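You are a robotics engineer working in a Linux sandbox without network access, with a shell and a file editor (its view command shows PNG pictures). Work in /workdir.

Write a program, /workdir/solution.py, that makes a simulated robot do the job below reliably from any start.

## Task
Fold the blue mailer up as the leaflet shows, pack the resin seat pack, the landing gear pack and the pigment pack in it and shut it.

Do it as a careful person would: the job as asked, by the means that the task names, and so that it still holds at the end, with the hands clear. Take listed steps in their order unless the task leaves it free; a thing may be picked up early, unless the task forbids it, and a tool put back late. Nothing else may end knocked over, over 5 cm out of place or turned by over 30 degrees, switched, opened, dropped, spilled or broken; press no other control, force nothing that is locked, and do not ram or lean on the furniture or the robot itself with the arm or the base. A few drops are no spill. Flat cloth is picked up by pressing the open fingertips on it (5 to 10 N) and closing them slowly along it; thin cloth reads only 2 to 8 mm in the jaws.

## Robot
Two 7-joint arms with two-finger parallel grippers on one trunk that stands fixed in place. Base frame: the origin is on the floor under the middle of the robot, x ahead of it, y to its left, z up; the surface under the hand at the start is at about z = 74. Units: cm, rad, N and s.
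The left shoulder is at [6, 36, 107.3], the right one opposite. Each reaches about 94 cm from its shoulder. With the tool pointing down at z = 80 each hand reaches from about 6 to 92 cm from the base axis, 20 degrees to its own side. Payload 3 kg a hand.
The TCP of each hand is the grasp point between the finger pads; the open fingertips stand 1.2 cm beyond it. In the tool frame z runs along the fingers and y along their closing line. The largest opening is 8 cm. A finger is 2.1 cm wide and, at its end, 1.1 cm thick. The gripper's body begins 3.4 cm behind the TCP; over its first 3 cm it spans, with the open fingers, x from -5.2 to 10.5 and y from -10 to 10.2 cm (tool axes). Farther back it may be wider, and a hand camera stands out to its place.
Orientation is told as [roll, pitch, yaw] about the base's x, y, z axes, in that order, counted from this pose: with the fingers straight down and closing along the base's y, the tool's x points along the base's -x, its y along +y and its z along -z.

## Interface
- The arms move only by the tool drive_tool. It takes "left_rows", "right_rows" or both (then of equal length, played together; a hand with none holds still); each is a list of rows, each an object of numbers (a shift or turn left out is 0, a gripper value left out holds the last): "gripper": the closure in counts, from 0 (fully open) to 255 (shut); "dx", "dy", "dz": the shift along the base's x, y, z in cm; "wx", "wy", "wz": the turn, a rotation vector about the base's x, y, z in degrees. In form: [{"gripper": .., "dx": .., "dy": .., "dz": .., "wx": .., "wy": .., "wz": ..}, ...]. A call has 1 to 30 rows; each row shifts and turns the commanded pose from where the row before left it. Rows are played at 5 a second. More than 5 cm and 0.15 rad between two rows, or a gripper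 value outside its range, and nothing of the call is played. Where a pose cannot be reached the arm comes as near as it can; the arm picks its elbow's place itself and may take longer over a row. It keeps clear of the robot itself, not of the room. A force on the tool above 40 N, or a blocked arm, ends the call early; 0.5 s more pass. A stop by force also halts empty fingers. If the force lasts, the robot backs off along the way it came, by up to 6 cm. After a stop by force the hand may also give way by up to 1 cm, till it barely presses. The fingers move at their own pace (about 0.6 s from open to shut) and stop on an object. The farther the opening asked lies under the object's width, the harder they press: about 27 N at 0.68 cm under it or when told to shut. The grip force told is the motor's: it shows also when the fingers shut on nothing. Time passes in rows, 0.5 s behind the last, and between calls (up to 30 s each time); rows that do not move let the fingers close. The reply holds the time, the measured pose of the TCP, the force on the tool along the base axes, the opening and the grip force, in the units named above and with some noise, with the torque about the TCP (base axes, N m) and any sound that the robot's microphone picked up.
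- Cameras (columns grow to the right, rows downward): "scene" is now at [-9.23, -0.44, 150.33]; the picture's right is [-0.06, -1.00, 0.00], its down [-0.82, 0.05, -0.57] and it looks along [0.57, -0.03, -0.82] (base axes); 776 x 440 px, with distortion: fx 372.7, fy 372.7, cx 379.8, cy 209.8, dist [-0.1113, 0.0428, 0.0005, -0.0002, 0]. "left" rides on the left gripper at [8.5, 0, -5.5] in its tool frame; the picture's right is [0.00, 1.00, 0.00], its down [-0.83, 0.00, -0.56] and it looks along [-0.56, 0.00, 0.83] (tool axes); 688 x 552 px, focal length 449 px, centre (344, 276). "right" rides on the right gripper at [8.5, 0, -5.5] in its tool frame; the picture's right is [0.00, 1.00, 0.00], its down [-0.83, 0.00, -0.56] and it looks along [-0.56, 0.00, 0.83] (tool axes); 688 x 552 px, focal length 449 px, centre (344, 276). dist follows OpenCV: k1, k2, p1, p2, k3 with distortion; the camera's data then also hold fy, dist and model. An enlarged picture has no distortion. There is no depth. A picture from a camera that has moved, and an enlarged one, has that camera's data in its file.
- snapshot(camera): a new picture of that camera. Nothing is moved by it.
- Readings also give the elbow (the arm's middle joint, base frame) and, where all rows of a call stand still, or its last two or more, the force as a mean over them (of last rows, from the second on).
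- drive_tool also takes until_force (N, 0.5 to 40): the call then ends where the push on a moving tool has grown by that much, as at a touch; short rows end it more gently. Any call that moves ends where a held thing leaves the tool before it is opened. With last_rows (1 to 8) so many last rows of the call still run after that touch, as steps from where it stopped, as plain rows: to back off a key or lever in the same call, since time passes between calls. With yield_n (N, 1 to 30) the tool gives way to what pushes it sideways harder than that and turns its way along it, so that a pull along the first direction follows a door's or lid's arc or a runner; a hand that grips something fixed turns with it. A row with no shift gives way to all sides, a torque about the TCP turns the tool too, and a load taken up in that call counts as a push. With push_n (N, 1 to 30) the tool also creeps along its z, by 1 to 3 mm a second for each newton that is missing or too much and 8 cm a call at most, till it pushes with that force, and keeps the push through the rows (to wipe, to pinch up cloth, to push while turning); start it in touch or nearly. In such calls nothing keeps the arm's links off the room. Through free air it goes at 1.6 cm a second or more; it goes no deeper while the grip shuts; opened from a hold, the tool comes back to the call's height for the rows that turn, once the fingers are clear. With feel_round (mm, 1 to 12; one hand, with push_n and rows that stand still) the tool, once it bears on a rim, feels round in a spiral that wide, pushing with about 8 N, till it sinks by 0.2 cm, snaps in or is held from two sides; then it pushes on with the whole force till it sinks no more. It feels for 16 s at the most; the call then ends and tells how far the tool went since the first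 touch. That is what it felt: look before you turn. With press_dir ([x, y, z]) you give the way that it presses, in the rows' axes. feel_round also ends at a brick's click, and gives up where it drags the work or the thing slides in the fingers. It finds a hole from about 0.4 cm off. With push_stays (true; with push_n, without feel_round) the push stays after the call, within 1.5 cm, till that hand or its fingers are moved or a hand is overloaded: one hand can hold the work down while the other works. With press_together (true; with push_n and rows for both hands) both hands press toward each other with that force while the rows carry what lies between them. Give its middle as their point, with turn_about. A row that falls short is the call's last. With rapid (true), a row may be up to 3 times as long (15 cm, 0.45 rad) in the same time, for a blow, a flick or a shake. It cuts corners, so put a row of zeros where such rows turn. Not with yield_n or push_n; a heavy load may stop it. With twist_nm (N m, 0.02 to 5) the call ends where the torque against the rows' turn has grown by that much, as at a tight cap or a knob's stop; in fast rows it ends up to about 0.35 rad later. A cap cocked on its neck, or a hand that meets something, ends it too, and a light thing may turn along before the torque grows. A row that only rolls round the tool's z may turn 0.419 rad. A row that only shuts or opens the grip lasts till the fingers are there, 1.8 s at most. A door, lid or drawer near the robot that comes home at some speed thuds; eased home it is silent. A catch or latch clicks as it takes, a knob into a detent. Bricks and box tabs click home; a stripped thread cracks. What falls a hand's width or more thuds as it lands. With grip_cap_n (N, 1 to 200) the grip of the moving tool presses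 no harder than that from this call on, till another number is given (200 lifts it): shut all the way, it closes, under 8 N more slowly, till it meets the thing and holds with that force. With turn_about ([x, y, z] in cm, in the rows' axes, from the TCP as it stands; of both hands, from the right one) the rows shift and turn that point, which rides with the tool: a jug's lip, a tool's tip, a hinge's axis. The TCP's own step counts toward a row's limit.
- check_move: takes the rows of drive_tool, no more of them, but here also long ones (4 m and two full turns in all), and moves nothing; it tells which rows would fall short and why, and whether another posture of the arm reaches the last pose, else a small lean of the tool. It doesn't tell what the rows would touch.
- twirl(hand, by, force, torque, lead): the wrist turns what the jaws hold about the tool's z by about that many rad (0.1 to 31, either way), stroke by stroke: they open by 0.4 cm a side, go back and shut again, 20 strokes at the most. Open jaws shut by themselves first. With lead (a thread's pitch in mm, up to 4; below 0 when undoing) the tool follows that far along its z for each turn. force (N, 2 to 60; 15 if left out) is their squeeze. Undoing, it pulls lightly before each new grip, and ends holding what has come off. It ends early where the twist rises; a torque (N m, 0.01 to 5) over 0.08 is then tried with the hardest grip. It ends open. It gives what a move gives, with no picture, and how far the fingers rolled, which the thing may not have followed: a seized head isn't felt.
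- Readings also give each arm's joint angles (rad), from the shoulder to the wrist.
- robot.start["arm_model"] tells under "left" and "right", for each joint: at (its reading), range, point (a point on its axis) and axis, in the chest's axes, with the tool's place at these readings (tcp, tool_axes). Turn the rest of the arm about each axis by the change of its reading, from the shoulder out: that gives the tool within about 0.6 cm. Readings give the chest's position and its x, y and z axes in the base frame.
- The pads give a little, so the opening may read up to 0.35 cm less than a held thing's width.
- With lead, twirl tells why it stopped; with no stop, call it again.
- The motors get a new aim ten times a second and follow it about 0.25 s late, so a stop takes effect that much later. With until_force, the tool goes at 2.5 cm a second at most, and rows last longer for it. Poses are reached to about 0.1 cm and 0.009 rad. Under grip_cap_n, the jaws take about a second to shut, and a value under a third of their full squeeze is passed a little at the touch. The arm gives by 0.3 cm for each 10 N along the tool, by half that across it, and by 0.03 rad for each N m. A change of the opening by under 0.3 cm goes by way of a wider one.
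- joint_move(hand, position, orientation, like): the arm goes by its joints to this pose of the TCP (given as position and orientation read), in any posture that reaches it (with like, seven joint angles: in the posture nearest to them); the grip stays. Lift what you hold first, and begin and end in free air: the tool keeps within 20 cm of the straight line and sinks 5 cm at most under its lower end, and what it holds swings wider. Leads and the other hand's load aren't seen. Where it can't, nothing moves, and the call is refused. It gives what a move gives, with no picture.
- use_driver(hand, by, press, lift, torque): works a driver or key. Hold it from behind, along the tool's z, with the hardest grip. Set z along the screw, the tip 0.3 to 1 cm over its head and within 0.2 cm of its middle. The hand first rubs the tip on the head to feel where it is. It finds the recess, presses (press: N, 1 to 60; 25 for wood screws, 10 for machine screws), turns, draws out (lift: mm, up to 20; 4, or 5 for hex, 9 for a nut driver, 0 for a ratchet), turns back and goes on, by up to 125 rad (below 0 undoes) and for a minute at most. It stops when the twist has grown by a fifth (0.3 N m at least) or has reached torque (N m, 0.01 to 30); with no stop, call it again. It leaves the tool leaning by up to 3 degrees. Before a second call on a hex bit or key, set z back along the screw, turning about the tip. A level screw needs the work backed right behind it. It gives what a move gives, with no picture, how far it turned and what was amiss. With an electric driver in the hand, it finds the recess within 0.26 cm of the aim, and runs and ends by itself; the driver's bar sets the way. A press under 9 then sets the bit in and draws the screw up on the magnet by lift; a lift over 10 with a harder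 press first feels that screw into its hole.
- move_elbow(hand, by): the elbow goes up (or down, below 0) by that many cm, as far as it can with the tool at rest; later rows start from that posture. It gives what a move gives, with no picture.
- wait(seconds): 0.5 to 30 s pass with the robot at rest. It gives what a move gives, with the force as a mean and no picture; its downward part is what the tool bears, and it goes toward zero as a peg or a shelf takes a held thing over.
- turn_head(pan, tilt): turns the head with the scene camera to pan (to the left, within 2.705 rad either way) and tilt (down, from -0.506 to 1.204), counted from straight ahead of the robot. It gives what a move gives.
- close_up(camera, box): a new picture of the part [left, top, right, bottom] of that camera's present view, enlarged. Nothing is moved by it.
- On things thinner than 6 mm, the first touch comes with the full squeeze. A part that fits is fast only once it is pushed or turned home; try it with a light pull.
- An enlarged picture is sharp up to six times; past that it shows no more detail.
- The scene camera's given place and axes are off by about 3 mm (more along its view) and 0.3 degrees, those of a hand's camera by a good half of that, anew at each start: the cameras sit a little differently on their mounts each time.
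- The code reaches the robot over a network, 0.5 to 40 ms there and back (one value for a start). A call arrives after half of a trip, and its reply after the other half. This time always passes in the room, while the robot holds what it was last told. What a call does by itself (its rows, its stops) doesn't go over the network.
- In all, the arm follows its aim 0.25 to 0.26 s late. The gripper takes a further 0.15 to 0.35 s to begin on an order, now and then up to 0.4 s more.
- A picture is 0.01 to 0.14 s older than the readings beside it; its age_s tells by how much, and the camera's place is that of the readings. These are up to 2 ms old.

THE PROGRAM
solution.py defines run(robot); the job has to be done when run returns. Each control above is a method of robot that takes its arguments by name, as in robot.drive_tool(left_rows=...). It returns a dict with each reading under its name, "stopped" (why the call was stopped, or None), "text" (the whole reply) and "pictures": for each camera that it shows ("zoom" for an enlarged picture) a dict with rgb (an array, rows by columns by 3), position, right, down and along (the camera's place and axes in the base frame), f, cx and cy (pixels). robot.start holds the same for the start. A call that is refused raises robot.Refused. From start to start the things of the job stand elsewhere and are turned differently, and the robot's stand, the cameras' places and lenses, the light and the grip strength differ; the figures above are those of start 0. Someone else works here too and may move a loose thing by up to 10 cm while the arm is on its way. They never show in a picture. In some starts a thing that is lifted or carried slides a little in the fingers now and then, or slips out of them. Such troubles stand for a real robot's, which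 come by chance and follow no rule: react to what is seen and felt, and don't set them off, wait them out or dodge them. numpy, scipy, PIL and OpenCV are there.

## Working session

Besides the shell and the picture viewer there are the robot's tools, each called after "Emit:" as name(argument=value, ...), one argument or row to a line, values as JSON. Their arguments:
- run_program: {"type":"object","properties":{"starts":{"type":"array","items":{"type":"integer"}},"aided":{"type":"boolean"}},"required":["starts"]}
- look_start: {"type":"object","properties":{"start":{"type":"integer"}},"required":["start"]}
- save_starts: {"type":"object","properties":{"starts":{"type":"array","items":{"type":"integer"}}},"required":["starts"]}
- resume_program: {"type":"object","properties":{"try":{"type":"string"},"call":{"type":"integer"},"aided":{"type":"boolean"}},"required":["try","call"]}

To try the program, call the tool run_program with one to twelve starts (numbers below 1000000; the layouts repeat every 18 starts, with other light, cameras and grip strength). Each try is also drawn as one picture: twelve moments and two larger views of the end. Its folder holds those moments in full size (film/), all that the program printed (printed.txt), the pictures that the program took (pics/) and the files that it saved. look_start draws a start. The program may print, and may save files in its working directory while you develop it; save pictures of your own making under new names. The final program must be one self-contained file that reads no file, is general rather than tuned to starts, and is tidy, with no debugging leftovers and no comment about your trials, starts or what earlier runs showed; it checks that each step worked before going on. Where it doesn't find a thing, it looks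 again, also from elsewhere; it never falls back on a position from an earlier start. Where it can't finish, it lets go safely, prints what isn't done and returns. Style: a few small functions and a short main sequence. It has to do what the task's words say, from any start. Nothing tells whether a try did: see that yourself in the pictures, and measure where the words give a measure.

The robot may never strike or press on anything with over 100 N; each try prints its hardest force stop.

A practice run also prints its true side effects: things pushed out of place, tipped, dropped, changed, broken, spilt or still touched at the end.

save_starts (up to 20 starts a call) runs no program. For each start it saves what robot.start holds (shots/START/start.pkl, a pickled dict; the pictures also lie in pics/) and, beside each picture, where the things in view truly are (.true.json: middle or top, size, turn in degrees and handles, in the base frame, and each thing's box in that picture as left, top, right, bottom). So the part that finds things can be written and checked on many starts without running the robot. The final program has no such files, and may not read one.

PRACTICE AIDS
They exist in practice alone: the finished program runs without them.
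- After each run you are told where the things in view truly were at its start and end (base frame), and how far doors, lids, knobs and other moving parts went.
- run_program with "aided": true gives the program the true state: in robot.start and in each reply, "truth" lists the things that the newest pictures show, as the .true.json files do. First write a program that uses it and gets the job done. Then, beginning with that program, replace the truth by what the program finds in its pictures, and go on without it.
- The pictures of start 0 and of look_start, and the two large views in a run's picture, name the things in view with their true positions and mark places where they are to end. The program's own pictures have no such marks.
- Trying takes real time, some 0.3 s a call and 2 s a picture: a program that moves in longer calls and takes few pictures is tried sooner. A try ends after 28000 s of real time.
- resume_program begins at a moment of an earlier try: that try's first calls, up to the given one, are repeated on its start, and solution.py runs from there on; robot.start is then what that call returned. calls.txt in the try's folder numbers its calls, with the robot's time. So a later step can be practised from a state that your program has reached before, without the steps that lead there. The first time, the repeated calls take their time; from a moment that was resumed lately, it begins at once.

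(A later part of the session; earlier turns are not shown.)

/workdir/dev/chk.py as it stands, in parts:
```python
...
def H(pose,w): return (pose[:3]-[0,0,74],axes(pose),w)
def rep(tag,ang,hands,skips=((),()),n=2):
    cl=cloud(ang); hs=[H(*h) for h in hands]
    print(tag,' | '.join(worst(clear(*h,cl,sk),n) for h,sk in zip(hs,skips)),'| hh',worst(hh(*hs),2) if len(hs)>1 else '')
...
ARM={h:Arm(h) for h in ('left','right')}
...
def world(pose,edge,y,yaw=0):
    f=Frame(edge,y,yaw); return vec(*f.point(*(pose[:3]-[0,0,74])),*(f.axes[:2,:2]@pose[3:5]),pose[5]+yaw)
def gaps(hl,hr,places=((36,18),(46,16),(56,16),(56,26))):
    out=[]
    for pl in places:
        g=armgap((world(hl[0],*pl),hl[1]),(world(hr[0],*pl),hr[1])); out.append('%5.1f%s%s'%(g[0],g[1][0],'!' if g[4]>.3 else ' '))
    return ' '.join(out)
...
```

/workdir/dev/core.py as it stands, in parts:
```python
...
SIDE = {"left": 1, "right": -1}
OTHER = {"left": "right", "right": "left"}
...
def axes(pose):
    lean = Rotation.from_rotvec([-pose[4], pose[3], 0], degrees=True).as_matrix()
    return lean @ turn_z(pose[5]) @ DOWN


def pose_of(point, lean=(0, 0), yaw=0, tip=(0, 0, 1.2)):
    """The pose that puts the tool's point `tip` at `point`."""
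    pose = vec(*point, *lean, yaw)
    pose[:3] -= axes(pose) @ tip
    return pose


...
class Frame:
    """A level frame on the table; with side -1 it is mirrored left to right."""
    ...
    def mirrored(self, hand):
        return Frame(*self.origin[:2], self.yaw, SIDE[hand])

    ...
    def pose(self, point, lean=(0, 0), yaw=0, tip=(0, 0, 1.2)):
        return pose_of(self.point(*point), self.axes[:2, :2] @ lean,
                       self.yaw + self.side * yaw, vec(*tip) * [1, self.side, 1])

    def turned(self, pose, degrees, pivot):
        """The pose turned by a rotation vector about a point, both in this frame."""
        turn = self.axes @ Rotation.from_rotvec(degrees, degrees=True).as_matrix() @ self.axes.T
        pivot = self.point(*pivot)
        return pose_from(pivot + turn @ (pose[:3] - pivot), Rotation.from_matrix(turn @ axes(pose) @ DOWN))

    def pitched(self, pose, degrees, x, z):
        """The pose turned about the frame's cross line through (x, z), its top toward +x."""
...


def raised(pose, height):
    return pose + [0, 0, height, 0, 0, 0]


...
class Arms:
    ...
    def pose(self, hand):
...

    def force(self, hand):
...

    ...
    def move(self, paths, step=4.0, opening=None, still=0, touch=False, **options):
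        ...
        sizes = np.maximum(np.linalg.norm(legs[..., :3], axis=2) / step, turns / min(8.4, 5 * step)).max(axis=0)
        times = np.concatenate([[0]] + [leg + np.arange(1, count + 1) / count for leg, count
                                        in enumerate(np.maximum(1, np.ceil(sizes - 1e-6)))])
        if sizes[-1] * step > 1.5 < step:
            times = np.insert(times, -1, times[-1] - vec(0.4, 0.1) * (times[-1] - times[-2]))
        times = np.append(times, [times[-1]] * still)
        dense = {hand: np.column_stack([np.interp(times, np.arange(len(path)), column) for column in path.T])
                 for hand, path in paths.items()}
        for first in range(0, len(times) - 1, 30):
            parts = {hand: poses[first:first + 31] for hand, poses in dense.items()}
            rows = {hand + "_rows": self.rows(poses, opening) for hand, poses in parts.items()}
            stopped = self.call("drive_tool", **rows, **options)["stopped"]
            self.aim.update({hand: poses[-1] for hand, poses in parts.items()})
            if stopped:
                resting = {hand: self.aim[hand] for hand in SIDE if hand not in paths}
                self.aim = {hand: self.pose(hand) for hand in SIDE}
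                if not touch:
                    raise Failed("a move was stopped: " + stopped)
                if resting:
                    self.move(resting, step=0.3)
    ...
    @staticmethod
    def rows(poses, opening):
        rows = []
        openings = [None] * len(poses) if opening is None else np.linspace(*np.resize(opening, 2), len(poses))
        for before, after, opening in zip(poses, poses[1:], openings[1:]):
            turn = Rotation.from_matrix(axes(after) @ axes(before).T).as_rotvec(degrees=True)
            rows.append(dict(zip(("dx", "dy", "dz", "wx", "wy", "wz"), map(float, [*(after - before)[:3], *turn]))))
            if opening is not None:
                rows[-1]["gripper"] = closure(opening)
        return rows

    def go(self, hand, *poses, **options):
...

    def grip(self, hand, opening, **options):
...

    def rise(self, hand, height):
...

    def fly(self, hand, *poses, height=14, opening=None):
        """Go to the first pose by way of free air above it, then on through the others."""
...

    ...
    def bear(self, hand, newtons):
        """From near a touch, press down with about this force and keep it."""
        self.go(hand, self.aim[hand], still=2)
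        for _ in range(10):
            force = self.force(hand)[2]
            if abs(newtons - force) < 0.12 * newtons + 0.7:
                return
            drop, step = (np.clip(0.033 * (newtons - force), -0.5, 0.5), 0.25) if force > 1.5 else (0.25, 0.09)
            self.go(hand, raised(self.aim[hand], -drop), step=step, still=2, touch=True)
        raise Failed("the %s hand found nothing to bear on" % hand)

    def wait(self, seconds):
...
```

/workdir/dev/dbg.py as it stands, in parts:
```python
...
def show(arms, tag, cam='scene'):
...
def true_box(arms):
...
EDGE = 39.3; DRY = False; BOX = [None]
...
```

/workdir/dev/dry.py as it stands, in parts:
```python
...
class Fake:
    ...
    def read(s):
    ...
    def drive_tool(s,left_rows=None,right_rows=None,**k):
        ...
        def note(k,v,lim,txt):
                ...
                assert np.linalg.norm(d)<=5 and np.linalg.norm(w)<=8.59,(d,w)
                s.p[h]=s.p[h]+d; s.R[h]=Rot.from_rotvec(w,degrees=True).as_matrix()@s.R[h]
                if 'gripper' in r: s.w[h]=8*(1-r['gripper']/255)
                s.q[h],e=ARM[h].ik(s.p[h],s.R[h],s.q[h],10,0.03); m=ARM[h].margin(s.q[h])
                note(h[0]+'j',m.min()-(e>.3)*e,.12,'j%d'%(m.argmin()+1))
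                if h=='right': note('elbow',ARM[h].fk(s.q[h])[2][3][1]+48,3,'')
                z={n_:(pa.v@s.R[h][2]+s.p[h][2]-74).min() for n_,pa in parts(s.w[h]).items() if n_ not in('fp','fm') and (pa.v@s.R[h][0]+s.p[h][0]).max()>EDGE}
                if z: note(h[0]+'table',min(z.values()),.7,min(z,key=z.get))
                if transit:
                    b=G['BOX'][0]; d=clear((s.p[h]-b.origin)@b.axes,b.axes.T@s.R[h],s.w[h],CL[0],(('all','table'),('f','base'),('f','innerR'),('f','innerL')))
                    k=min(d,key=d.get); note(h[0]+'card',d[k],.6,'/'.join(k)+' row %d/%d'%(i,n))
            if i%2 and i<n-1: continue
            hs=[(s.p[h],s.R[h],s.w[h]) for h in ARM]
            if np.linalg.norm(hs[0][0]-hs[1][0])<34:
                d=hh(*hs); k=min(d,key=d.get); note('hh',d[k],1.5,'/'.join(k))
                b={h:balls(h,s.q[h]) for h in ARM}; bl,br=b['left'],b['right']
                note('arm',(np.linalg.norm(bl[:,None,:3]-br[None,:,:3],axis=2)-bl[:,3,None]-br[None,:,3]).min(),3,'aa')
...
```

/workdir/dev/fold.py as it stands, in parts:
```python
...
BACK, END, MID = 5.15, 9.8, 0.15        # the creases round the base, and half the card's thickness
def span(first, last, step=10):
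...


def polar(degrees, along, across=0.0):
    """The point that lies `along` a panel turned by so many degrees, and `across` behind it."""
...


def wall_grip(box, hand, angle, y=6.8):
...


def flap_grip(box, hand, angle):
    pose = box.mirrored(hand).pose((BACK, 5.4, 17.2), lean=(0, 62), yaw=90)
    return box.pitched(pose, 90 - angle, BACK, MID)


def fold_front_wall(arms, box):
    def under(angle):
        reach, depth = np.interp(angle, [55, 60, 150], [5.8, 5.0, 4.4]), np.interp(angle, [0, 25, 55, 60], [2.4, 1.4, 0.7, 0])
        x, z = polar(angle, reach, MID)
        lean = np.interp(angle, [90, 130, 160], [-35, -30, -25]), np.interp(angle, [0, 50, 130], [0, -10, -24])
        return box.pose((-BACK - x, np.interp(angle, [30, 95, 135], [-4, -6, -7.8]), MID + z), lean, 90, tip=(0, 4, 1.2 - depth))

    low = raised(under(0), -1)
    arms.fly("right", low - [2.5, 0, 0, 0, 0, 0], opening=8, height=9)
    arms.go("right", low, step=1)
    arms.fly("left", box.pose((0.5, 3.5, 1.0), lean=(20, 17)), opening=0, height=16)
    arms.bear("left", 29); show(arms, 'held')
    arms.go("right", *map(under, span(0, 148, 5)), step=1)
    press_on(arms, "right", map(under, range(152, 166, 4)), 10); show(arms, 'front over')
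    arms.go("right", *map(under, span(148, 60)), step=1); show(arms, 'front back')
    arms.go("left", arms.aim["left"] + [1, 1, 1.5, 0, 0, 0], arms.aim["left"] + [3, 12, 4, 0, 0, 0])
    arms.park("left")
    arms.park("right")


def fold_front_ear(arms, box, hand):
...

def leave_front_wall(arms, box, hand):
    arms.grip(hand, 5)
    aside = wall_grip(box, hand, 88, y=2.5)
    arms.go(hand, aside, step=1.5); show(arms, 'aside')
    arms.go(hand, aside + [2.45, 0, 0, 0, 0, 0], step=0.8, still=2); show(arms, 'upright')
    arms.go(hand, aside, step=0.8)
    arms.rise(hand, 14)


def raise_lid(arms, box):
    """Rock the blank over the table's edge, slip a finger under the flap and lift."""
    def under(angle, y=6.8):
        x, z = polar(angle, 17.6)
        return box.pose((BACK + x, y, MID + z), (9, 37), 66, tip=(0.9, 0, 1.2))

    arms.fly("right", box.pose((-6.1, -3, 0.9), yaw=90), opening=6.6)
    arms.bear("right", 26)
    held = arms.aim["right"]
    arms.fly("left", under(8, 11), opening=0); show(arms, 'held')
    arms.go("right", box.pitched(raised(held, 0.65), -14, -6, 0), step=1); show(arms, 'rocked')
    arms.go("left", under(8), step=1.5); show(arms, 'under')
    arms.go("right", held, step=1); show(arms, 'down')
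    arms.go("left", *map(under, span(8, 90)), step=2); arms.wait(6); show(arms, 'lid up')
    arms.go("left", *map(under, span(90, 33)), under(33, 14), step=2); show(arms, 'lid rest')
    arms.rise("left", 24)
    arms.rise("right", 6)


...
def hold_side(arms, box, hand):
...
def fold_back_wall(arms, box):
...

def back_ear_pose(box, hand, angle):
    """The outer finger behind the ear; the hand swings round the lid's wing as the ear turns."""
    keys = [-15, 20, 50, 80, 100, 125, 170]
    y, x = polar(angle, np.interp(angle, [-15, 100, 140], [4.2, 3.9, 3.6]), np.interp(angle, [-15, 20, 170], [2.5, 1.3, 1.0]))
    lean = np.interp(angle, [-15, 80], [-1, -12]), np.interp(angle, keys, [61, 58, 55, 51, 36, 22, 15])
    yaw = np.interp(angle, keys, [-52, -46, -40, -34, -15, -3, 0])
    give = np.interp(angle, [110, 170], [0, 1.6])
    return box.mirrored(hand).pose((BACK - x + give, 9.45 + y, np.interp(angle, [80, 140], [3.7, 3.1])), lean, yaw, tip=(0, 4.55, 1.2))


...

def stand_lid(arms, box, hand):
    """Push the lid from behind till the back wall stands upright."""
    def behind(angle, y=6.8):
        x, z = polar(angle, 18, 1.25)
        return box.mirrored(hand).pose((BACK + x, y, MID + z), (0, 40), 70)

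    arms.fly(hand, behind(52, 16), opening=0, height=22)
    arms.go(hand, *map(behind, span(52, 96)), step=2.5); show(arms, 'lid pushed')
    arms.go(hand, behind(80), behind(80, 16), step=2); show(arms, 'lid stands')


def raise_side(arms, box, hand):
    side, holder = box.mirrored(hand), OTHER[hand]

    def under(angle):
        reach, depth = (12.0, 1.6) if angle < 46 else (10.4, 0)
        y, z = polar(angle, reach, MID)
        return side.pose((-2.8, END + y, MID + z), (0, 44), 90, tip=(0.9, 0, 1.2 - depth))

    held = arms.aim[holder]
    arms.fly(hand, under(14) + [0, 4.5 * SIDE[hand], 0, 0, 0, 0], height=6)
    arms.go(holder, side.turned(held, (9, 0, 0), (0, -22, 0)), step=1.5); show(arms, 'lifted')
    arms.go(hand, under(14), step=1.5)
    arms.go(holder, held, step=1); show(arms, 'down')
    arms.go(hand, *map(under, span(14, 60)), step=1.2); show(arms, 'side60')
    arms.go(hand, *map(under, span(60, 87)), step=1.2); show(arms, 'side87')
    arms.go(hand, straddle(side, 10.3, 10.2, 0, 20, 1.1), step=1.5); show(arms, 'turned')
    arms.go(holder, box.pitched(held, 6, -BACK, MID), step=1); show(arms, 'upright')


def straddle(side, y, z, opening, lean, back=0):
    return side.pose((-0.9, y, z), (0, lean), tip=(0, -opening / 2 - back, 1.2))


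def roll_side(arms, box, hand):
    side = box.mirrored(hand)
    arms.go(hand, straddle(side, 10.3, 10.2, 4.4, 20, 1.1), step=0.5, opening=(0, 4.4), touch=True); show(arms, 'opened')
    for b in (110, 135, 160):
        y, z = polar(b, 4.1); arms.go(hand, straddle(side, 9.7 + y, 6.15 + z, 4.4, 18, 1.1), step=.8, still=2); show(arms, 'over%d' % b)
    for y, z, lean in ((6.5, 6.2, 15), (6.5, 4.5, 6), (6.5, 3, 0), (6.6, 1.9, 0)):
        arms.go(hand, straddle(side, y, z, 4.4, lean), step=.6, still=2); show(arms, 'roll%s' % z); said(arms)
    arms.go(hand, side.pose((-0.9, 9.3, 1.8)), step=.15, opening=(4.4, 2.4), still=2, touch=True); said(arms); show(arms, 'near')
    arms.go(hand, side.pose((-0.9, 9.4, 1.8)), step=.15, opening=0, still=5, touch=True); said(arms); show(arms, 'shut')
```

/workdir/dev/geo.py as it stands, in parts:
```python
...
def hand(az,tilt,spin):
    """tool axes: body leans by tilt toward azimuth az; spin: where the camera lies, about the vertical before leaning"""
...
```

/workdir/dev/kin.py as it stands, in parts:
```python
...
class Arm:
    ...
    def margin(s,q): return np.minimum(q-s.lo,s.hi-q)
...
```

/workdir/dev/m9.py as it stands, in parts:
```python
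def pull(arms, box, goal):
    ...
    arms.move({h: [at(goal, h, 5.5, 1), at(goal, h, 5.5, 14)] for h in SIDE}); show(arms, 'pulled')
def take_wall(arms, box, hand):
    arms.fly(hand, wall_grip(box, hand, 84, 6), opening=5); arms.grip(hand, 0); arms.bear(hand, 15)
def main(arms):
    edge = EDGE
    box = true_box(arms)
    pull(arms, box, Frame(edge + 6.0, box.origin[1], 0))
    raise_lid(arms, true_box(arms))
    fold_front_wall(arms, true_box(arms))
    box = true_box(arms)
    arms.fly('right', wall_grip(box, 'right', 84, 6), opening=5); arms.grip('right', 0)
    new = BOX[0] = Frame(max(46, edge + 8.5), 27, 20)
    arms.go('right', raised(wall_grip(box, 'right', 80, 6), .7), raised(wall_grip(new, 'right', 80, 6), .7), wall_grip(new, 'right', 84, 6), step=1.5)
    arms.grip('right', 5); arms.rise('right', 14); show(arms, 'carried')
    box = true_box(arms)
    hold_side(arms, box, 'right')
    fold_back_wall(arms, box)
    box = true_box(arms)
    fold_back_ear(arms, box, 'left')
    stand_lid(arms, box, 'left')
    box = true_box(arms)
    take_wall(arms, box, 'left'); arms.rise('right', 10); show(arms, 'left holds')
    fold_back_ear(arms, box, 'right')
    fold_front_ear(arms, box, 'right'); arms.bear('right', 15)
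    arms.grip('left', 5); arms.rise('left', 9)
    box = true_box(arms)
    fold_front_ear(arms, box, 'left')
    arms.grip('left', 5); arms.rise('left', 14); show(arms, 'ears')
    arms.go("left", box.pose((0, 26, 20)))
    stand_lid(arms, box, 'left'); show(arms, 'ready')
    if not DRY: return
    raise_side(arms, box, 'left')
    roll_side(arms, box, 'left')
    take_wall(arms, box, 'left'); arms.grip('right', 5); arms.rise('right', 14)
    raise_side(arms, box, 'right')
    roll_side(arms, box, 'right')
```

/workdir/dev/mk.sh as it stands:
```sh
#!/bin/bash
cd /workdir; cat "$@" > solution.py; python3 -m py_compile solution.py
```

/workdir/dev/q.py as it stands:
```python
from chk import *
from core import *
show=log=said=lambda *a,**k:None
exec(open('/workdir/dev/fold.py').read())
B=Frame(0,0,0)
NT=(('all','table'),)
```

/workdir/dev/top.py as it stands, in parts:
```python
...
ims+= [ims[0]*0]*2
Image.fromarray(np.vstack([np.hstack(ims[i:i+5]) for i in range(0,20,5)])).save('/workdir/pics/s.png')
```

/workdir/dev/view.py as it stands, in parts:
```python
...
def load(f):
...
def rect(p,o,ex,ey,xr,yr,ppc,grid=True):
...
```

```bash
cd /workdir; d=$(ls -d runs/*|tail -1); cat $d/log.txt; tail -1 $d/calls.txt | cut -c1-80
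```

```text
3 pinch | B=85 F=90 Lbe=90 Lfe=90 Li=111 Lo=90 Lt=69 | [47.4, 27.3, 74.1] -90.0 0 FL [1. 6. 4.] FR [-1. -1. 12.] w 0.87 0.27
3 27.7
5 light | B=85 F=90 Lbe=90 Lfe=90 Li=110 Lo=90 Lt=70 | [47.4, 27.3, 74.1] -90.0 0 FL [-0.  5.  6.] FR [-0. -1. 10.] w 0.92 0.27
5 9.0
6 HEARD click
7 lower | B=85 F=90 Lbe=90 Lfe=90 Li=101 Lo=90 Lt=80 | [47.4, 27.3, 74.1] -90.0 0 FL [-0.  4.  8.] FR [ 0. -3. 10.] w 0.95 0.27
7 [-0.72  9.29  3.07]
9 lower | B=85 F=90 Lbe=90 Lfe=90 Li=101 Lo=90 Lt=80 | [47.4, 27.3, 74.1] -90.0 0 FL [-1.  2. 10.] FR [ 0. -2. 10.] w 0.94 0.27
9 [-0.7   9.3   2.88]
11 lower | B=85 F=90 Lbe=90 Lfe=90 Li=101 Lo=90 Lt=80 | [47.4, 27.3, 74.1] -90.0 0 FL [-1.  5. 15.] FR [-0. -1. 11.] w 0.95 0.27
11 [-0.68  9.31  2.74]
13 lower | B=85 F=90 Lbe=90 Lfe=90 Li=94 Lo=90 Lt=86 | [47.4, 27.3, 74.1] -90.0 0 FL [-2.  4. 18.] FR [ 1. -1.  9.] w 0.95 0.27
13 [-0.69  9.3   2.63]
15 lower | B=85 F=90 Lbe=90 Lfe=90 Li=93 Lo=90 Lt=88 | [47.4, 27.3, 74.1] -90.0 0 FL [-4.  4. 21.] FR [ 0.  0. 10.] w 0.95 0.27
15 [-0.68  9.3   2.62]
17 lower | B=85 F=90 Lbe=90 Lfe=90 Li=89 Lo=90 Lt=92 | [47.4, 27.3, 74.1] -90.0 0 FL [-3.  7. 25.] FR [ 1.  0. 10.] w 0.96 0.27
17 [-0.67  9.29  2.58]
19 open | B=85 F=90 Lbe=90 Lfe=90 Li=88 Lo=90 Lt=92 | [47.4, 27.3, 74.1] -90.0 0 FL [0. 1. 1.] FR [ 1.  0. 10.] w 3.04 0.27
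21 free | B=85 F=90 Lbe=90 Lfe=90 Li=88 Lo=90 Lt=92 | [47.4, 27.3, 74.2] -90.0 0 FL [1. 0. 0.] FR [ 0. -2. 10.] w 3.04 0.27
218 340.1 s snapshot
```

```bash
cd /workdir
cat > /tmp/a.py <<'E'
import sys; sys.path.insert(0,'/workdir/dev')
from q import *
L=B.mirrored('left'); R=B.mirrored('right')
st=dict(front=90,back=85,fearL=90,bearL=90,outerL=90,topL=90,innerL=90)
hold={'w22':(L.pose((-BACK,6.2,3.0),(0,22),-90),.3),'w32':(L.pose((-BACK,5.8,3.6),(0,32),-90),.3),'w42':(L.pose((-BACK,5.6,4.3),(0,42),-90),.3),
 'top':(L.pose((-1.5,9.45,6.2),(0,25),-90,tip=(.87,0,1.2)),4)}
ops={'be125':(back_ear_pose(B,'right',125),8),'be170':(back_ear_pose(B,'right',170),8),'fe':(wall_grip(B,'right',90),.6),'roll':(straddle(R,6.5,3,4.4,0),4.4),'over':(straddle(R,5.85,7.55,4.4,18,1.1),4.4)}
for k,h in hold.items():
    rep(k,st,[h],[(('f','front'),)],3)
    for o,p in ops.items():
        d=hh(H(*h),H(*p))
        print('   ',o,'hh %.1f'%min(d.values()),'|',' | '.join(gaps(h,p,[(x,27,psi) for x in (48,58)]) for psi in (0,10,20)))
E
python3 /tmp/a.py
```

```text
w22 fp/topL 0.4 fm/topL 0.4 fp/innerL 0.4 | hh 
    be125 hh 0.8 |   2.7L    3.5L  |   2.9L    3.6a  |   3.0L    0.7a 
    be170 hh -2.8 |   0.6a    1.2a  |   0.6a   -0.6a  |   0.1a   -3.2a 
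    fe hh 7.2 |   8.3a    7.8a  |   8.1a    7.5a  |   7.1a    4.7a 
    roll hh 2.0 |   1.4a    1.7a  |   1.4a    1.7a  |   1.3a   -0.5a 
    over hh 5.7 |   3.4L    3.3L  |   3.4L    3.4L  |   3.4L    2.6a 
w32 body/topL 0.3 body/outerL 0.3 fp/topL 0.3 | hh 
    be125 hh 1.3 |   4.7L    5.1L  |   4.8L    5.2L  |   4.9L    5.3L 
    be170 hh -1.8 |   4.7a    4.5a  |   4.6a    4.0a  |   4.0a    1.4a 
    fe hh 8.2 |  12.7a   12.0a  |  12.5a   11.9a  |  10.8a    9.4a 
    roll hh 2.7 |   5.8a    5.3a  |   5.6a    5.2a  |   5.5a    4.2a 
    over hh 6.2 |   7.0L    6.7L  |   6.9L    6.7L  |   6.8L    6.6L 
w42 fp/topL 0.3 fp/innerL 0.3 fm/topL 0.3 | hh 
    be125 hh 2.0 |   7.5L    7.6L  |   7.7L    7.6L  |   9.6L    7.7L 
    be170 hh -0.7 |   6.3L    6.7L  |   6.9L    6.7L  |   7.5L    5.5a 
    fe hh 8.4 |  15.2R   15.2R  |  15.2R   15.2R  |  15.0R   13.6a 
    roll hh 3.9 |   9.7a    9.5a  |   9.3a    9.4a  |  11.1L    8.5a 
    over hh 6.3 |  10.5L   10.2L  |  10.1L   10.2L  |  13.3L   10.2L 
top body/wingL -2.6 body/lid -1.5 body/flap -0.3 | hh 
    be125 hh 2.6 |   7.0L    7.4L  |   7.1L    7.5L  |   7.1L    6.6a 
    be170 hh 0.3 |   4.7a    4.7a  |   4.6a    4.8a  |   4.6a    2.9a 
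    fe hh 10.4 |  13.4a   12.9a  |  13.3a   12.8a  |  12.3a   10.4a 
    roll hh 4.5 |   5.1a    4.9a  |   5.0a    5.0a  |   5.0a    5.1a 
    over hh 6.8 |   8.6L    8.5L  |   8.6L    8.5L  |   8.6L    7.5a 
```

```bash
cd /workdir; cat > /tmp/a.py <<'E'
import sys; sys.path.insert(0,'/workdir/dev')
from q import *
L=B.mirrored('left'); R=B.mirrored('right')
def tr(h,poses):
    a=ARM[h]; q=a.at; cur=core.pose_of(a.tcp,tip=(0,0,0)); m=9; q6=9; E=0; j=0
    for i,p in enumerate(poses):
        for s in np.linspace(0,1,7 if i else 16)[1:]:
            x=cur+(p-cur)*s; q,e=a.ik(x[:3],axes(x),q,12,0.03)
            if a.margin(q).min()<m: m=a.margin(q).min(); j=a.margin(q).argmin()+1
            q6=min(q6,q[5]); E=max(E,e)
        cur=p
    return '%5.2fj%d/%5.2f%s'%(m,j,q6,'!' if E>.3 else ' ')
hold=L.pose((-BACK,5.7,3.8),(0,35),-90)
def under(angle):
    reach, depth = (12.0, 1.6) if angle < 46 else (10.4, 0)
    y, z = polar(angle, reach, MID)
    return R.pose((-2.8, END + y, MID + z), (0, 44), 90, tip=(0.9, 0, 1.2 - depth))
seq={'Lhold':('left',[raised(hold,10),hold,L.turned(hold,(-9,0,0),(0,14,0))]),
'Rbe':('right',[back_ear_pose(B,'right',a) for a in (-15,20,50,80,100,125,170)]),
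'Rfe':('right',[wall_grip(B,'right',84,16),wall_grip(B,'right',84)]),
'Rside':('right',[under(a) for a in (14,40,60,87)]+[straddle(R,10.3,10.2,0,20,1.1),straddle(R,6.5,2,4.4,0)])}
for k,(h,ps) in seq.items():
  for y,psi in ((27,0),(27,10),(27,20),(27,30),(33,20)):
    print(k,y,psi,*[tr(h,[world(p,x,y,psi) for p in ps]) for x in (46,50,54,59)])
E
python3 /tmp/a.py
```

```text
Lhold 27 0  0.24j4/ 0.65   0.34j4/ 0.67   0.43j4/ 0.69   0.51j4/ 0.71 
Lhold 27 10  0.14j4/ 0.53   0.27j4/ 0.57   0.37j4/ 0.60   0.46j4/ 0.63 
Lhold 27 20  0.05j4/ 0.33   0.20j4/ 0.43   0.31j4/ 0.48   0.41j4/ 0.52 
Lhold 27 30  0.00j4/-0.44!  0.15j4/ 0.27   0.26j4/ 0.35   0.37j4/ 0.41 
Lhold 33 20  0.08j4/ 0.21   0.21j4/ 0.49   0.31j4/ 0.52   0.41j4/ 0.56 
Rbe 27 0  0.00j6/-0.58!  0.00j6/-0.58!  0.46j6/-0.11   0.46j2/ 0.05 
Rbe 27 10  0.58j6/ 0.00   0.64j4/ 0.11   0.60j2/ 0.18   0.42j2/ 0.26 
Rbe 27 20  0.65j4/ 0.22   0.65j4/ 0.29   0.56j2/ 0.36   0.30j2/ 0.46 
Rbe 27 30  0.62j2/ 0.38   0.51j2/ 0.45   0.34j2/ 0.53   0.00j2/ 0.89!
Rbe 33 20  0.57j2/ 0.22   0.45j2/ 0.30   0.22j2/ 0.37!  0.10j2/ 0.38!
Rfe 27 0  0.48j6/-0.10   0.55j6/-0.03   0.59j4/ 0.04   0.62j4/ 0.13 
Rfe 27 10  0.56j4/ 0.01   0.59j4/ 0.08   0.62j4/ 0.16   0.63j4/ 0.26 
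Rfe 27 20  0.60j4/ 0.15   0.62j4/ 0.23   0.63j4/ 0.31   0.64j4/ 0.42 
Rfe 27 30  0.62j4/ 0.30   0.63j4/ 0.38   0.64j4/ 0.46   0.65j4/ 0.57 
Rfe 33 20  0.61j4/ 0.21   0.63j4/ 0.29   0.63j4/ 0.37   0.63j2/ 0.47 
Rside 27 0  0.52j4/ 0.17   0.56j4/ 0.23   0.59j4/ 0.29   0.62j4/ 0.35 
Rside 27 10  0.58j4/ 0.34   0.61j4/ 0.41   0.63j4/ 0.48   0.63j2/ 0.55 
Rside 27 20  0.63j4/ 0.50   0.63j4/ 0.58   0.64j4/ 0.65   0.57j2/ 0.71 
Rside 27 30  0.64j4/ 0.66   0.65j4/ 0.74   0.66j4/ 0.80   0.48j2/ 0.83 
Rside 33 20  0.63j4/ 0.52   0.64j4/ 0.58   0.51j2/ 0.64   0.19j2/ 0.70!
```

```bash
cd /workdir; cat dev/top.py | head -30; cat > /tmp/b.py <<'E'
import sys; sys.path.insert(0,'/workdir/dev')
from view import *
out=[]
for s in range(18):
    p=load('/workdir/shots/%d/pics/000_scene.png'%s)
    im=rect(p,(0,0,74),(0,-1,0),(-1,0,0),(-55,45),(-100,-22),2.7,False).copy()
    for x in range(30,100,10):
        v=int((100-x)*2.7); cv2.line(im,(0,v),(8,v),(255,0,0),1); cv2.putText(im,str(x),(9,v+3),0,.3,(255,0,0))
    for y in range(-40,60,20):
        u=int((55-y)*2.7); cv2.line(im,(u,0),(u,6),(255,0,0),1); cv2.putText(im,str(y),(u-6,15),0,.3,(255,0,0))
    cv2.putText(im,str(s),(250,205),0,.45,(255,255,0))
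    out.append(im[:210,:270])
Image.fromarray(np.vstack([np.hstack(out[i:i+6]) for i in (0,6,12)])).save('/workdir/pics/s.png')
E
python3 /tmp/b.py
```

```text
import sys; sys.path.insert(0,'/workdir/dev')
from view import *
import glob
ims=[]
for s in range(18):
    p=load(glob.glob('/workdir/shots/%d/pics/*scene.png'%s)[0])
    im=rect(p,[110,70,74],[0,-1,0],[-1,0,0],(0,130),(0,105),2.4,False).copy()
    for x in range(10,110,10): cv2.line(im,(0,int((110-x)*2.4)),(8,int((110-x)*2.4)),(255,255,0)); cv2.putText(im,str(x),(8,int((110-x)*2.4)+3),0,.3,(255,0,0))
    cv2.line(im,(168,0),(168,252),(255,255,0)); cv2.putText(im,str(s),(280,20),0,.6,(255,255,0),2)
    ims.append(im)
ims+= [ims[0]*0]*2
Image.fromarray(np.vstack([np.hstack(ims[i:i+5]) for i in range(0,20,5)])).save('/workdir/pics/s.png')
```

View /workdir/pics/s.png

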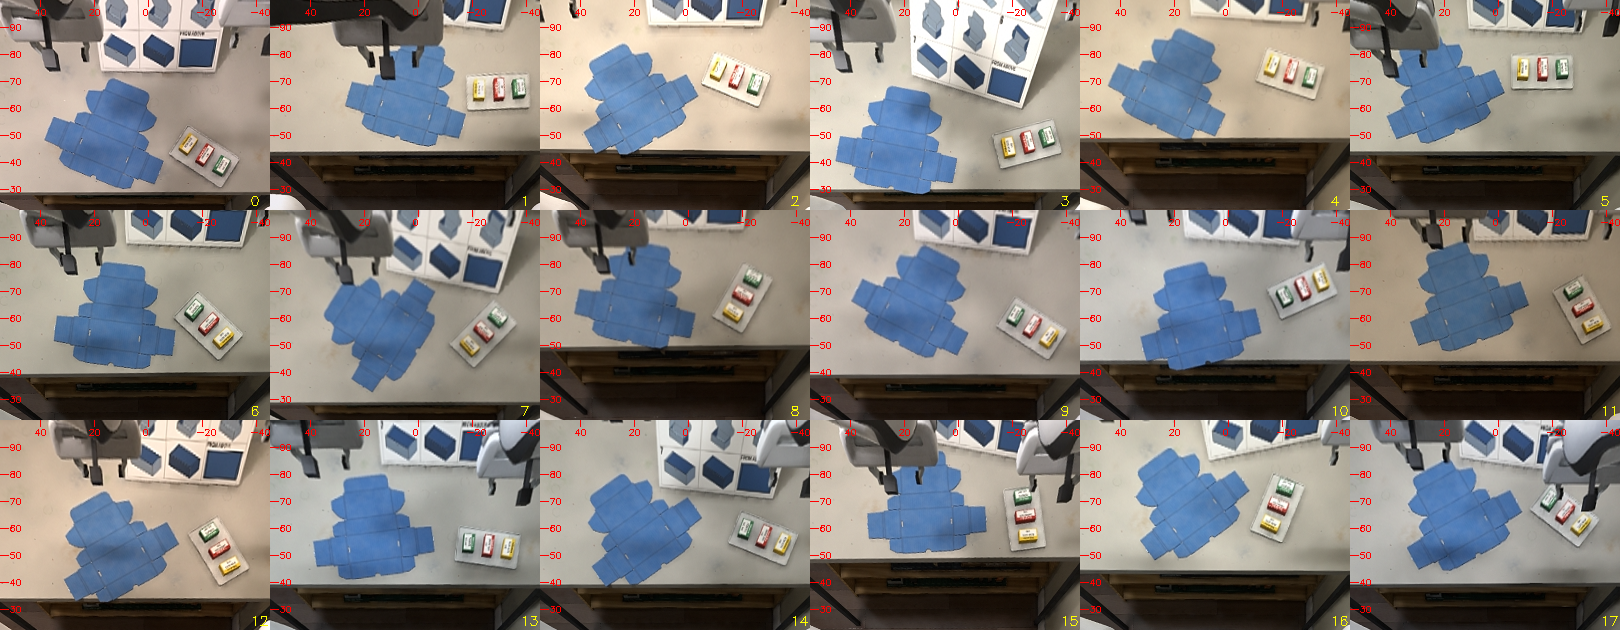

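```bash
cd /workdir; python3 - <<'E'
s=open('dev/core.py').read()
s=s.replace('''        for first in range(0, len(times) - 1, 30):
            parts = {hand: poses[first:first + 31] for hand, poses in dense.items()}
            rows = {hand + "_rows": self.rows(poses, opening) for hand, poses in parts.items()}
''','''        widths = [None] * len(times)
        if opening is not None:
            widths = np.interp(times, np.linspace(0, times[-1], np.size(opening)), np.ravel(opening))
        for first in range(0, len(times) - 1, 30):
            parts = {hand: poses[first:first + 31] for hand, poses in dense.items()}
            rows = {hand + "_rows": self.rows(poses, widths[first:]) for hand, poses in parts.items()}
''')
s=s.replace('''    def rows(poses, opening):
        rows = []
        openings = [None] * len(poses) if opening is None else np.linspace(*np.resize(opening, 2), len(poses))
''','''    def rows(poses, openings):
        rows = []
''')
s=s.replace("for _ in range(10):\n            force = self.force(hand)[2]","for _ in range(14):\n            force = self.force(hand)[2]")
open('dev/core.py','w').write(s)

s=open('dev/fold.py').read()
a=s.index('def flap_grip'); b=s.index('def fold_front_wall')
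s=s[:a]+'''def wall_hold(box, hand, angle):
    """The grip on the front wall that leaves the most room for the other hand."""
    pose = box.mirrored(hand).pose((-BACK, 5.7, 3.8), lean=(0, 35), yaw=-90)
    return box.pitched(pose, angle - 90, -BACK, MID)


def hold_front(arms, box, hand, angle):
    arms.fly(hand, wall_hold(box, hand, angle), opening=4)
    arms.grip(hand, 0, grip_cap_n=200)
    arms.bear(hand, 15)


def let_go(arms, hand, opening=4, height=14):
    arms.grip(hand, opening, touch=True)
    arms.rise(hand, height)


'''+s[b:]
a=s.index('def leave_front_wall'); b=s.index('def raise_lid')
s=s[:a]+s[b:]
a=s.index('def back_ear_pose'); b=s.index('def stand_lid')
s=s[:a]+'''def back_ear_pose(box, hand, angle, opening):
    """The outer finger behind the ear; the hand swings round the lid's wing as the ear turns."""
    keys = [-15, 20, 50, 80, 100, 125, 170]
    y, x = polar(angle, np.interp(angle, [-15, 100, 140], [4.2, 3.9, 3.6]), np.interp(angle, [-15, 20, 170], [2.5, 1.3, 1.0]))
    lean = np.interp(angle, [-15, 80], [-1, -12]), np.interp(angle, keys, [61, 58, 55, 51, 36, 22, 15])
    yaw = np.interp(angle, keys, [-52, -46, -40, -34, -15, -3, 0])
    give = np.interp(angle, [110, 170], [0, 1.6 if hand == "left" else 0.2])
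    point = BACK - x + give, 9.45 + y, np.interp(angle, [80, 140], [3.7, 3.1])
    return box.mirrored(hand).pose(point, lean, yaw, tip=(0, opening / 2 + 0.55, 1.2))


def fold_back_ear(arms, box, hand):
    angles = span(-15, 170, 15)
    openings = np.interp(angles, [110, 170], [8, 1])
    path = [back_ear_pose(box, hand, *step) for step in zip(angles, openings)]
    aside = path[0] + [0.5, 6 * SIDE[hand], 2.5, 0, 0, 0]
    arms.fly(hand, raised(aside, 4), opening=8)
    arms.go(hand, aside, path[0], step=1.2); show(arms, 'be start')
    arms.go(hand, *path[1:], step=1.2, opening=openings); show(arms, 'be170')
    arms.wait(8)
    arms.go(hand, *path[-2:5:-1], step=1.5, opening=openings[:5:-1])
    arms.go(hand, path[6] + [-1, 7 * SIDE[hand], 3, 0, 0, 0]); show(arms, 'be out')


'''+s[b:]
a=s.index('def raise_side'); b=s.index('def straddle')
s=s[:a]+'''def raise_side(arms, box, hand):
    side, holder = box.mirrored(hand), OTHER[hand]

    def under(angle):
        reach, depth = (12.0, 1.6) if angle < 46 else (10.4, 0)
        y, z = polar(angle, reach, MID)
        return side.pose((-2.8, END + y, MID + z), (0, 44), 90, tip=(0.9, 0, 1.2 - depth))

    held = arms.aim[holder]
    eased = raised(held, 0.5)
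    arms.fly(hand, under(14) + [0, 4.5 * SIDE[hand], 0, 0, 0, 0], height=6, opening=0)
    arms.go(holder, eased, side.turned(eased, (8, 0, 0), (0, -22 if hand == "left" else -12, 0)), step=1.5); show(arms, 'lifted')
    arms.go(hand, under(14), step=1.5)
    arms.go(holder, eased, held, step=0.8); show(arms, 'down')
    arms.go(hand, *map(under, span(14, 87)), step=1.2); show(arms, 'side87')
    arms.go(hand, straddle(side, 10.3, 10.2, 0, 20, 1.1), step=1.5); show(arms, 'turned')


'''+s[b:]
a=s.index('def roll_side')
s=s[:a]+'''def roll_side(arms, box, hand):
    side = box.mirrored(hand)
    over = [straddle(side, 9.7 + y, 6.15 + z, 4.4, 18, 1.1) for y, z in (polar(angle, 4.1) for angle in (110, 135, 160))]
    down = [straddle(side, y, z, 4.4, lean) for y, z, lean in ((6.5, 6.2, 15), (6.5, 4.5, 6), (6.5, 3, 0), (6.6, 1.8, 0))]
    arms.go(hand, straddle(side, 10.3, 10.2, 4.4, 20, 1.1), step=0.5, opening=(0, 4.4), touch=True)
    arms.go(hand, *over, *down, step=0.7); show(arms, 'rolled')
    arms.go(hand, side.pose((-0.9, 9.4, 1.9)), step=0.15, opening=(4.4, 1), touch=True, grip_cap_n=200)
    arms.grip(hand, 0, still=3, touch=True); show(arms, 'pinch')
    arms.grip(hand, 0, still=3, touch=True, grip_cap_n=7)
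    arms.bear(hand, 22); show(arms, 'borne')
    let_go(arms, hand, 3); show(arms, 'shut')
'''
open('dev/fold.py','w').write(s)

s=open('dev/m9.py').read()
s=s[:s.index('def take_wall')]+'''def main(arms):
    edge = EDGE
    box = true_box(arms)
    pull(arms, box, Frame(edge + 6.0, box.origin[1], 0))
    raise_lid(arms, true_box(arms))
    fold_front_wall(arms, true_box(arms))
    box = true_box(arms)
    arms.fly('right', wall_grip(box, 'right', 84, 6), opening=5); arms.grip('right', 0)
    new = BOX[0] = Frame(max(49, edge + 8), 27, 14)
    arms.go('right', raised(wall_grip(box, 'right', 80, 6), .7), raised(wall_grip(new, 'right', 80, 6), .7), wall_grip(new, 'right', 84, 6), step=1.5)
    let_go(arms, 'right'); show(arms, 'carried')
    box = true_box(arms)
    hold_side(arms, box, 'right')
    fold_back_wall(arms, box)
    box = true_box(arms)
    fold_back_ear(arms, box, 'left')
    arms.rise('right', 10)
    box = true_box(arms)
    hold_front(arms, box, 'right', 86)
    fold_front_ear(arms, box, 'left')
    let_go(arms, 'left', 5); show(arms, 'ears')
    arms.go("left", box.pose((0, 26, 20)))
    stand_lid(arms, box, 'left'); show(arms, 'ready')
    box = true_box(arms)
    raise_side(arms, box, 'left')
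    arms.go('right', box.pitched(arms.aim['right'], 4, -BACK, MID), step=1)
    roll_side(arms, box, 'left')
    let_go(arms, 'right')
    arms.go('right', box.pose((-4, -24, 16), (0, -20), 45))
    box = true_box(arms)
    arms.go('left', box.pose((-6, 18, 16), (0, 20), -45))
    hold_front(arms, box, 'left', 90)
    box = true_box(arms)
    fold_back_ear(arms, box, 'right')
    fold_front_ear(arms, box, 'right')
    let_go(arms, 'right', 5); show(arms, 'ears')
    box = true_box(arms)
    raise_side(arms, box, 'right')
    roll_side(arms, box, 'right')
    let_go(arms, 'left'); show(arms, 'formed')
'''
open('dev/m9.py','w').write(s)
s=open('dev/dry.py').read()
s=s.replace("                if transit:","                P=np.vstack([pa.v for pa in parts(s.w[h]).values()])@s.R[h].T+s.p[h]; P=P[(P[:,1]<19)&(P[:,2]<105)]\n                if len(P): note(h[0]+'leaf',(EDGE+40-(18-P[:,1])*.24+(P[:,2]-74)*.15-P[:,0]).min(),2,'')\n                if transit:")
open('dev/dry.py','w').write(s)
E
cat > dev/states.py <<'E'
# card state after each show() tag, for dry.py
STATES={'lid rest':[dict(back=46)],'front back':[dict(front=85,fearL=-11,fearR=-11)],'back rest':[dict(back=88,bearL=-13,bearR=-13)],
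'ear pinched':[dict(fearL=104),dict(fearR=104)],'be out':[dict(bearL=102,back=67),dict(bearR=102)],'lid stands':[dict(back=88)],
'borne':[dict(outerL=90,topL=90,innerL=90,fearL=90,bearL=90,front=90,back=85),dict(outerR=90,topR=90,innerR=90,fearR=90,bearR=90)]}
E
dev/mk.sh dev/core.py dev/dbg.py dev/fold.py dev/m9.py; for e in 30 50; do echo "== $e"; python3 dev/dry.py $e | grep -v fold_front_wall; done
```

```text
== 30
main:454 rcard 0.0 body/front row 23/24;
main:460/fold_back_wall:362 lcard 0.3 body/flap row 16/17;
main:465/hold_front:279 rcard 0.4 body/fearR row 9/10;
main:466/fold_front_ear:315 lj 0.0 j4; lcard 0.6 fp/fearL row 15/16;
main:473/roll_side:433 arm 0.5 aa;
main:473/roll_side:434 arm 0.7 aa;
main:473/roll_side:435 arm 1.0 aa;
main:473/roll_side:436 arm 1.0 aa;
main:473/roll_side:437 arm 1.1 aa;
roll_side:438/let_go:285 arm 1.1 aa;
roll_side:438/let_go:286 arm 1.1 aa;
main:478/hold_front:279 lcard 0.3 body/topL row 14/15;
main:480/fold_back_ear:387 rleaf -1.5 ;
main:480/fold_back_ear:388 rleaf -2.1 ;
main:480/fold_back_ear:389 rleaf 0.4 ; arm 1.8 aa;
main:480/fold_back_ear:391 hh 1.3 body/body; arm 2.0 aa;
main:484/raise_side:416 rleaf 1.7 ;
main:484/raise_side:416 rleaf 1.6 ;
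main:484/raise_side:418 rleaf 1.9 ;
main:485/roll_side:433 arm 2.9 aa;
roll_side:438/let_go:286 arm 2.7 larm;
main:486/let_go:285 arm 2.7 larm;
main:486/let_go:286 arm 2.9 aa;
calls 122 time 247
== 50
main:454 rcard 0.0 body/front row 23/24;
main:460/fold_back_wall:362 lcard 0.3 body/flap row 17/18;
main:465/hold_front:279 rcard 0.4 body/fearR row 9/10;
main:466/fold_front_ear:315 lcard 0.6 fp/fearL row 15/16;
main:473/roll_side:433 arm 1.2 aa;
main:473/roll_side:434 arm 1.4 aa;
main:473/roll_side:435 arm 1.7 aa;
main:473/roll_side:436 arm 1.7 aa;
main:473/roll_side:437 arm 1.8 aa;
roll_side:438/let_go:285 arm 1.8 aa;
roll_side:438/let_go:286 arm 1.9 aa;
main:478/hold_front:279 lcard 0.3 body/topL row 14/15;
main:480/fold_back_ear:391 hh 1.3 body/body;
roll_side:438/let_go:286 arm 2.6 larm;
main:486/let_go:285 arm 2.6 larm;
main:486/let_go:286 arm 3.0 aa;
calls 122 time 246
```

Emit:
run_program(
  starts=[13],
  aided=true,
)

```text
start 13: the program ran to its end; ended at 392 s after 230 calls; force stops 0; side effects: none; picture: runs/072_start13/film.png
truly, at the start (base frame, cm): blue mailer middle [53.3, 16.5, 74.1], turned -83.0 degrees; resin seat pack middle [51.8, -32.4, 75.2], turned 169.0 degrees; blue mailer inside top [53.7, 16.5, 74.3], turned -83.0 degrees; landing gear pack middle [52.7, -25.3, 75.2], turned 172.0 degrees; pigment pack middle [53.7, -18.2, 75.2], turned 175.0 degrees; spares tray middle [52.7, -25.3, 74.4], turned 172.0 degrees; blue mailer left outer wall middle [51.7, 29.1, 74.1], turned to -0.0 degrees (shut 90.0, open 0.0); blue mailer front wall middle [45.4, 15.4, 74.1], turned to 0.0 degrees (shut 90.0, open 0.0); blue mailer left front ear middle [44.0, 27.1, 74.1], turned to -0.0 degrees (shut 90.0, open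 0.0); blue mailer left wall top middle [51.3, 32.3, 74.1], turned to -0.0 degrees (shut 90.0, open 0.0); blue mailer left back ear middle [59.7, 29.1, 74.1], turned to 0.0 degrees (shut 90.0, open 0.0); blue mailer back wall middle [61.3, 17.5, 74.1], turned to -0.0 degrees (shut 90.0, open 0.0); blue mailer left inner wall middle [50.9, 35.5, 74.1], turned to -0.0 degrees (shut 90.0, open 0.0); blue mailer right inner wall middle [55.8, -2.5, 74.1], turned to -0.0 degrees (shut 90.0, open 0.0); blue mailer right front ear middle [47.0, 3.8, 74.1], turned to -0.0 degrees (shut 90.0, open 0.0); blue mailer right outer wall middle [55.0, 3.8, 74.1], turned to -0.0 degrees (shut 90.0, open 0.0)
truly, at the end (base frame, cm): blue mailer middle [49.1, 27.2, 74.1], turned -76.0 degrees; blue mailer inside top [49.5, 27.3, 74.3], turned -76.0 degrees; blue mailer right wall top middle [51.4, 18.0, 80.0], turned to 85.2 degrees (shut 90.0, open 0.0); blue mailer right lid wing middle [58.1, 18.3, 84.9], turned to -1.1 degrees (shut 90.0, open 0.0); blue mailer left wall top middle [46.8, 36.4, 80.0], turned to 83.0 degrees (shut 90.0, open 0.0); blue mailer right inner wall middle [51.3, 18.3, 77.2], turned to 94.1 degrees (shut 90.0, open 0.0); blue mailer right outer wall middle [51.5, 17.6, 77.1], turned to 89.5 degrees (shut 90.0, open 0.0); blue mailer right front ear middle [48.6, 17.3, 76.9], turned to 89.5 degrees (shut 90.0, open 0.0); blue mailer right back ear middle [54.6, 18.8, 77.2], turned to 89.4 degrees (shut 90.0, open 0.0); blue mailer left inner wall middle [46.9, 36.1, 77.2], turned to 96.2 degrees (shut 90.0, open 0.0); blue mailer front wall middle [44.1, 25.9, 77.0], turned to 89.7 degrees (shut 90.0, open 0.0); blue mailer left outer wall middle [46.7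, 36.8, 77.1], turned to 89.5 degrees (shut 90.0, open 0.0); blue mailer lid middle [55.5, 28.8, 84.9], turned to -1.1 degrees (shut 90.0, open 0.0); blue mailer tuck flap middle [56.4, 29.0, 92.3], turned to 1.3 degrees (shut 90.0, open 0.0); blue mailer back wall middle [54.5, 28.5, 77.0], turned to 83.1 degrees (shut 90.0, open 0.0)
truly, parts that move: blue mailer left outer wall turns from 90 (shut) to 0 (open) degrees: -0 at the start, -0.1 to 90.4 on the way, 89.5 at the end; blue mailer front wall turns from 90 (shut) to 0 (open) degrees: 0 at the start, -5.7 to 145.1 on the way, 89.7 at the end; blue mailer left front ear turns from 90 (shut) to 0 (open) degrees: -0 at the start, -24.4 to 172 on the way, 89.4 at the end; blue mailer left wall top turns from 90 (shut) to 0 (open) degrees: -0 at the start, -0 to 89.6 on the way, 83 at the end; blue mailer left back ear turns from 90 (shut) to 0 (open) degrees: 0 at the start, -29.5 to 172 on the way, 89.8 at the end; blue mailer back wall turns from 90 (shut) to 0 (open) degrees: -0 at the start, -1.4 to 148.6 on the way, 83.1 at the end; blue mailer left inner wall turns from 90 (shut) to 0 (open) degrees: -0 at the start, -0 to 111.2 on the way, 96.2 at the end; blue mailer right inner wall turns from 90 (shut) to 0 (open) degrees: -0 at the start, -0 to 109.3 on the way, 94.1 at the end
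```

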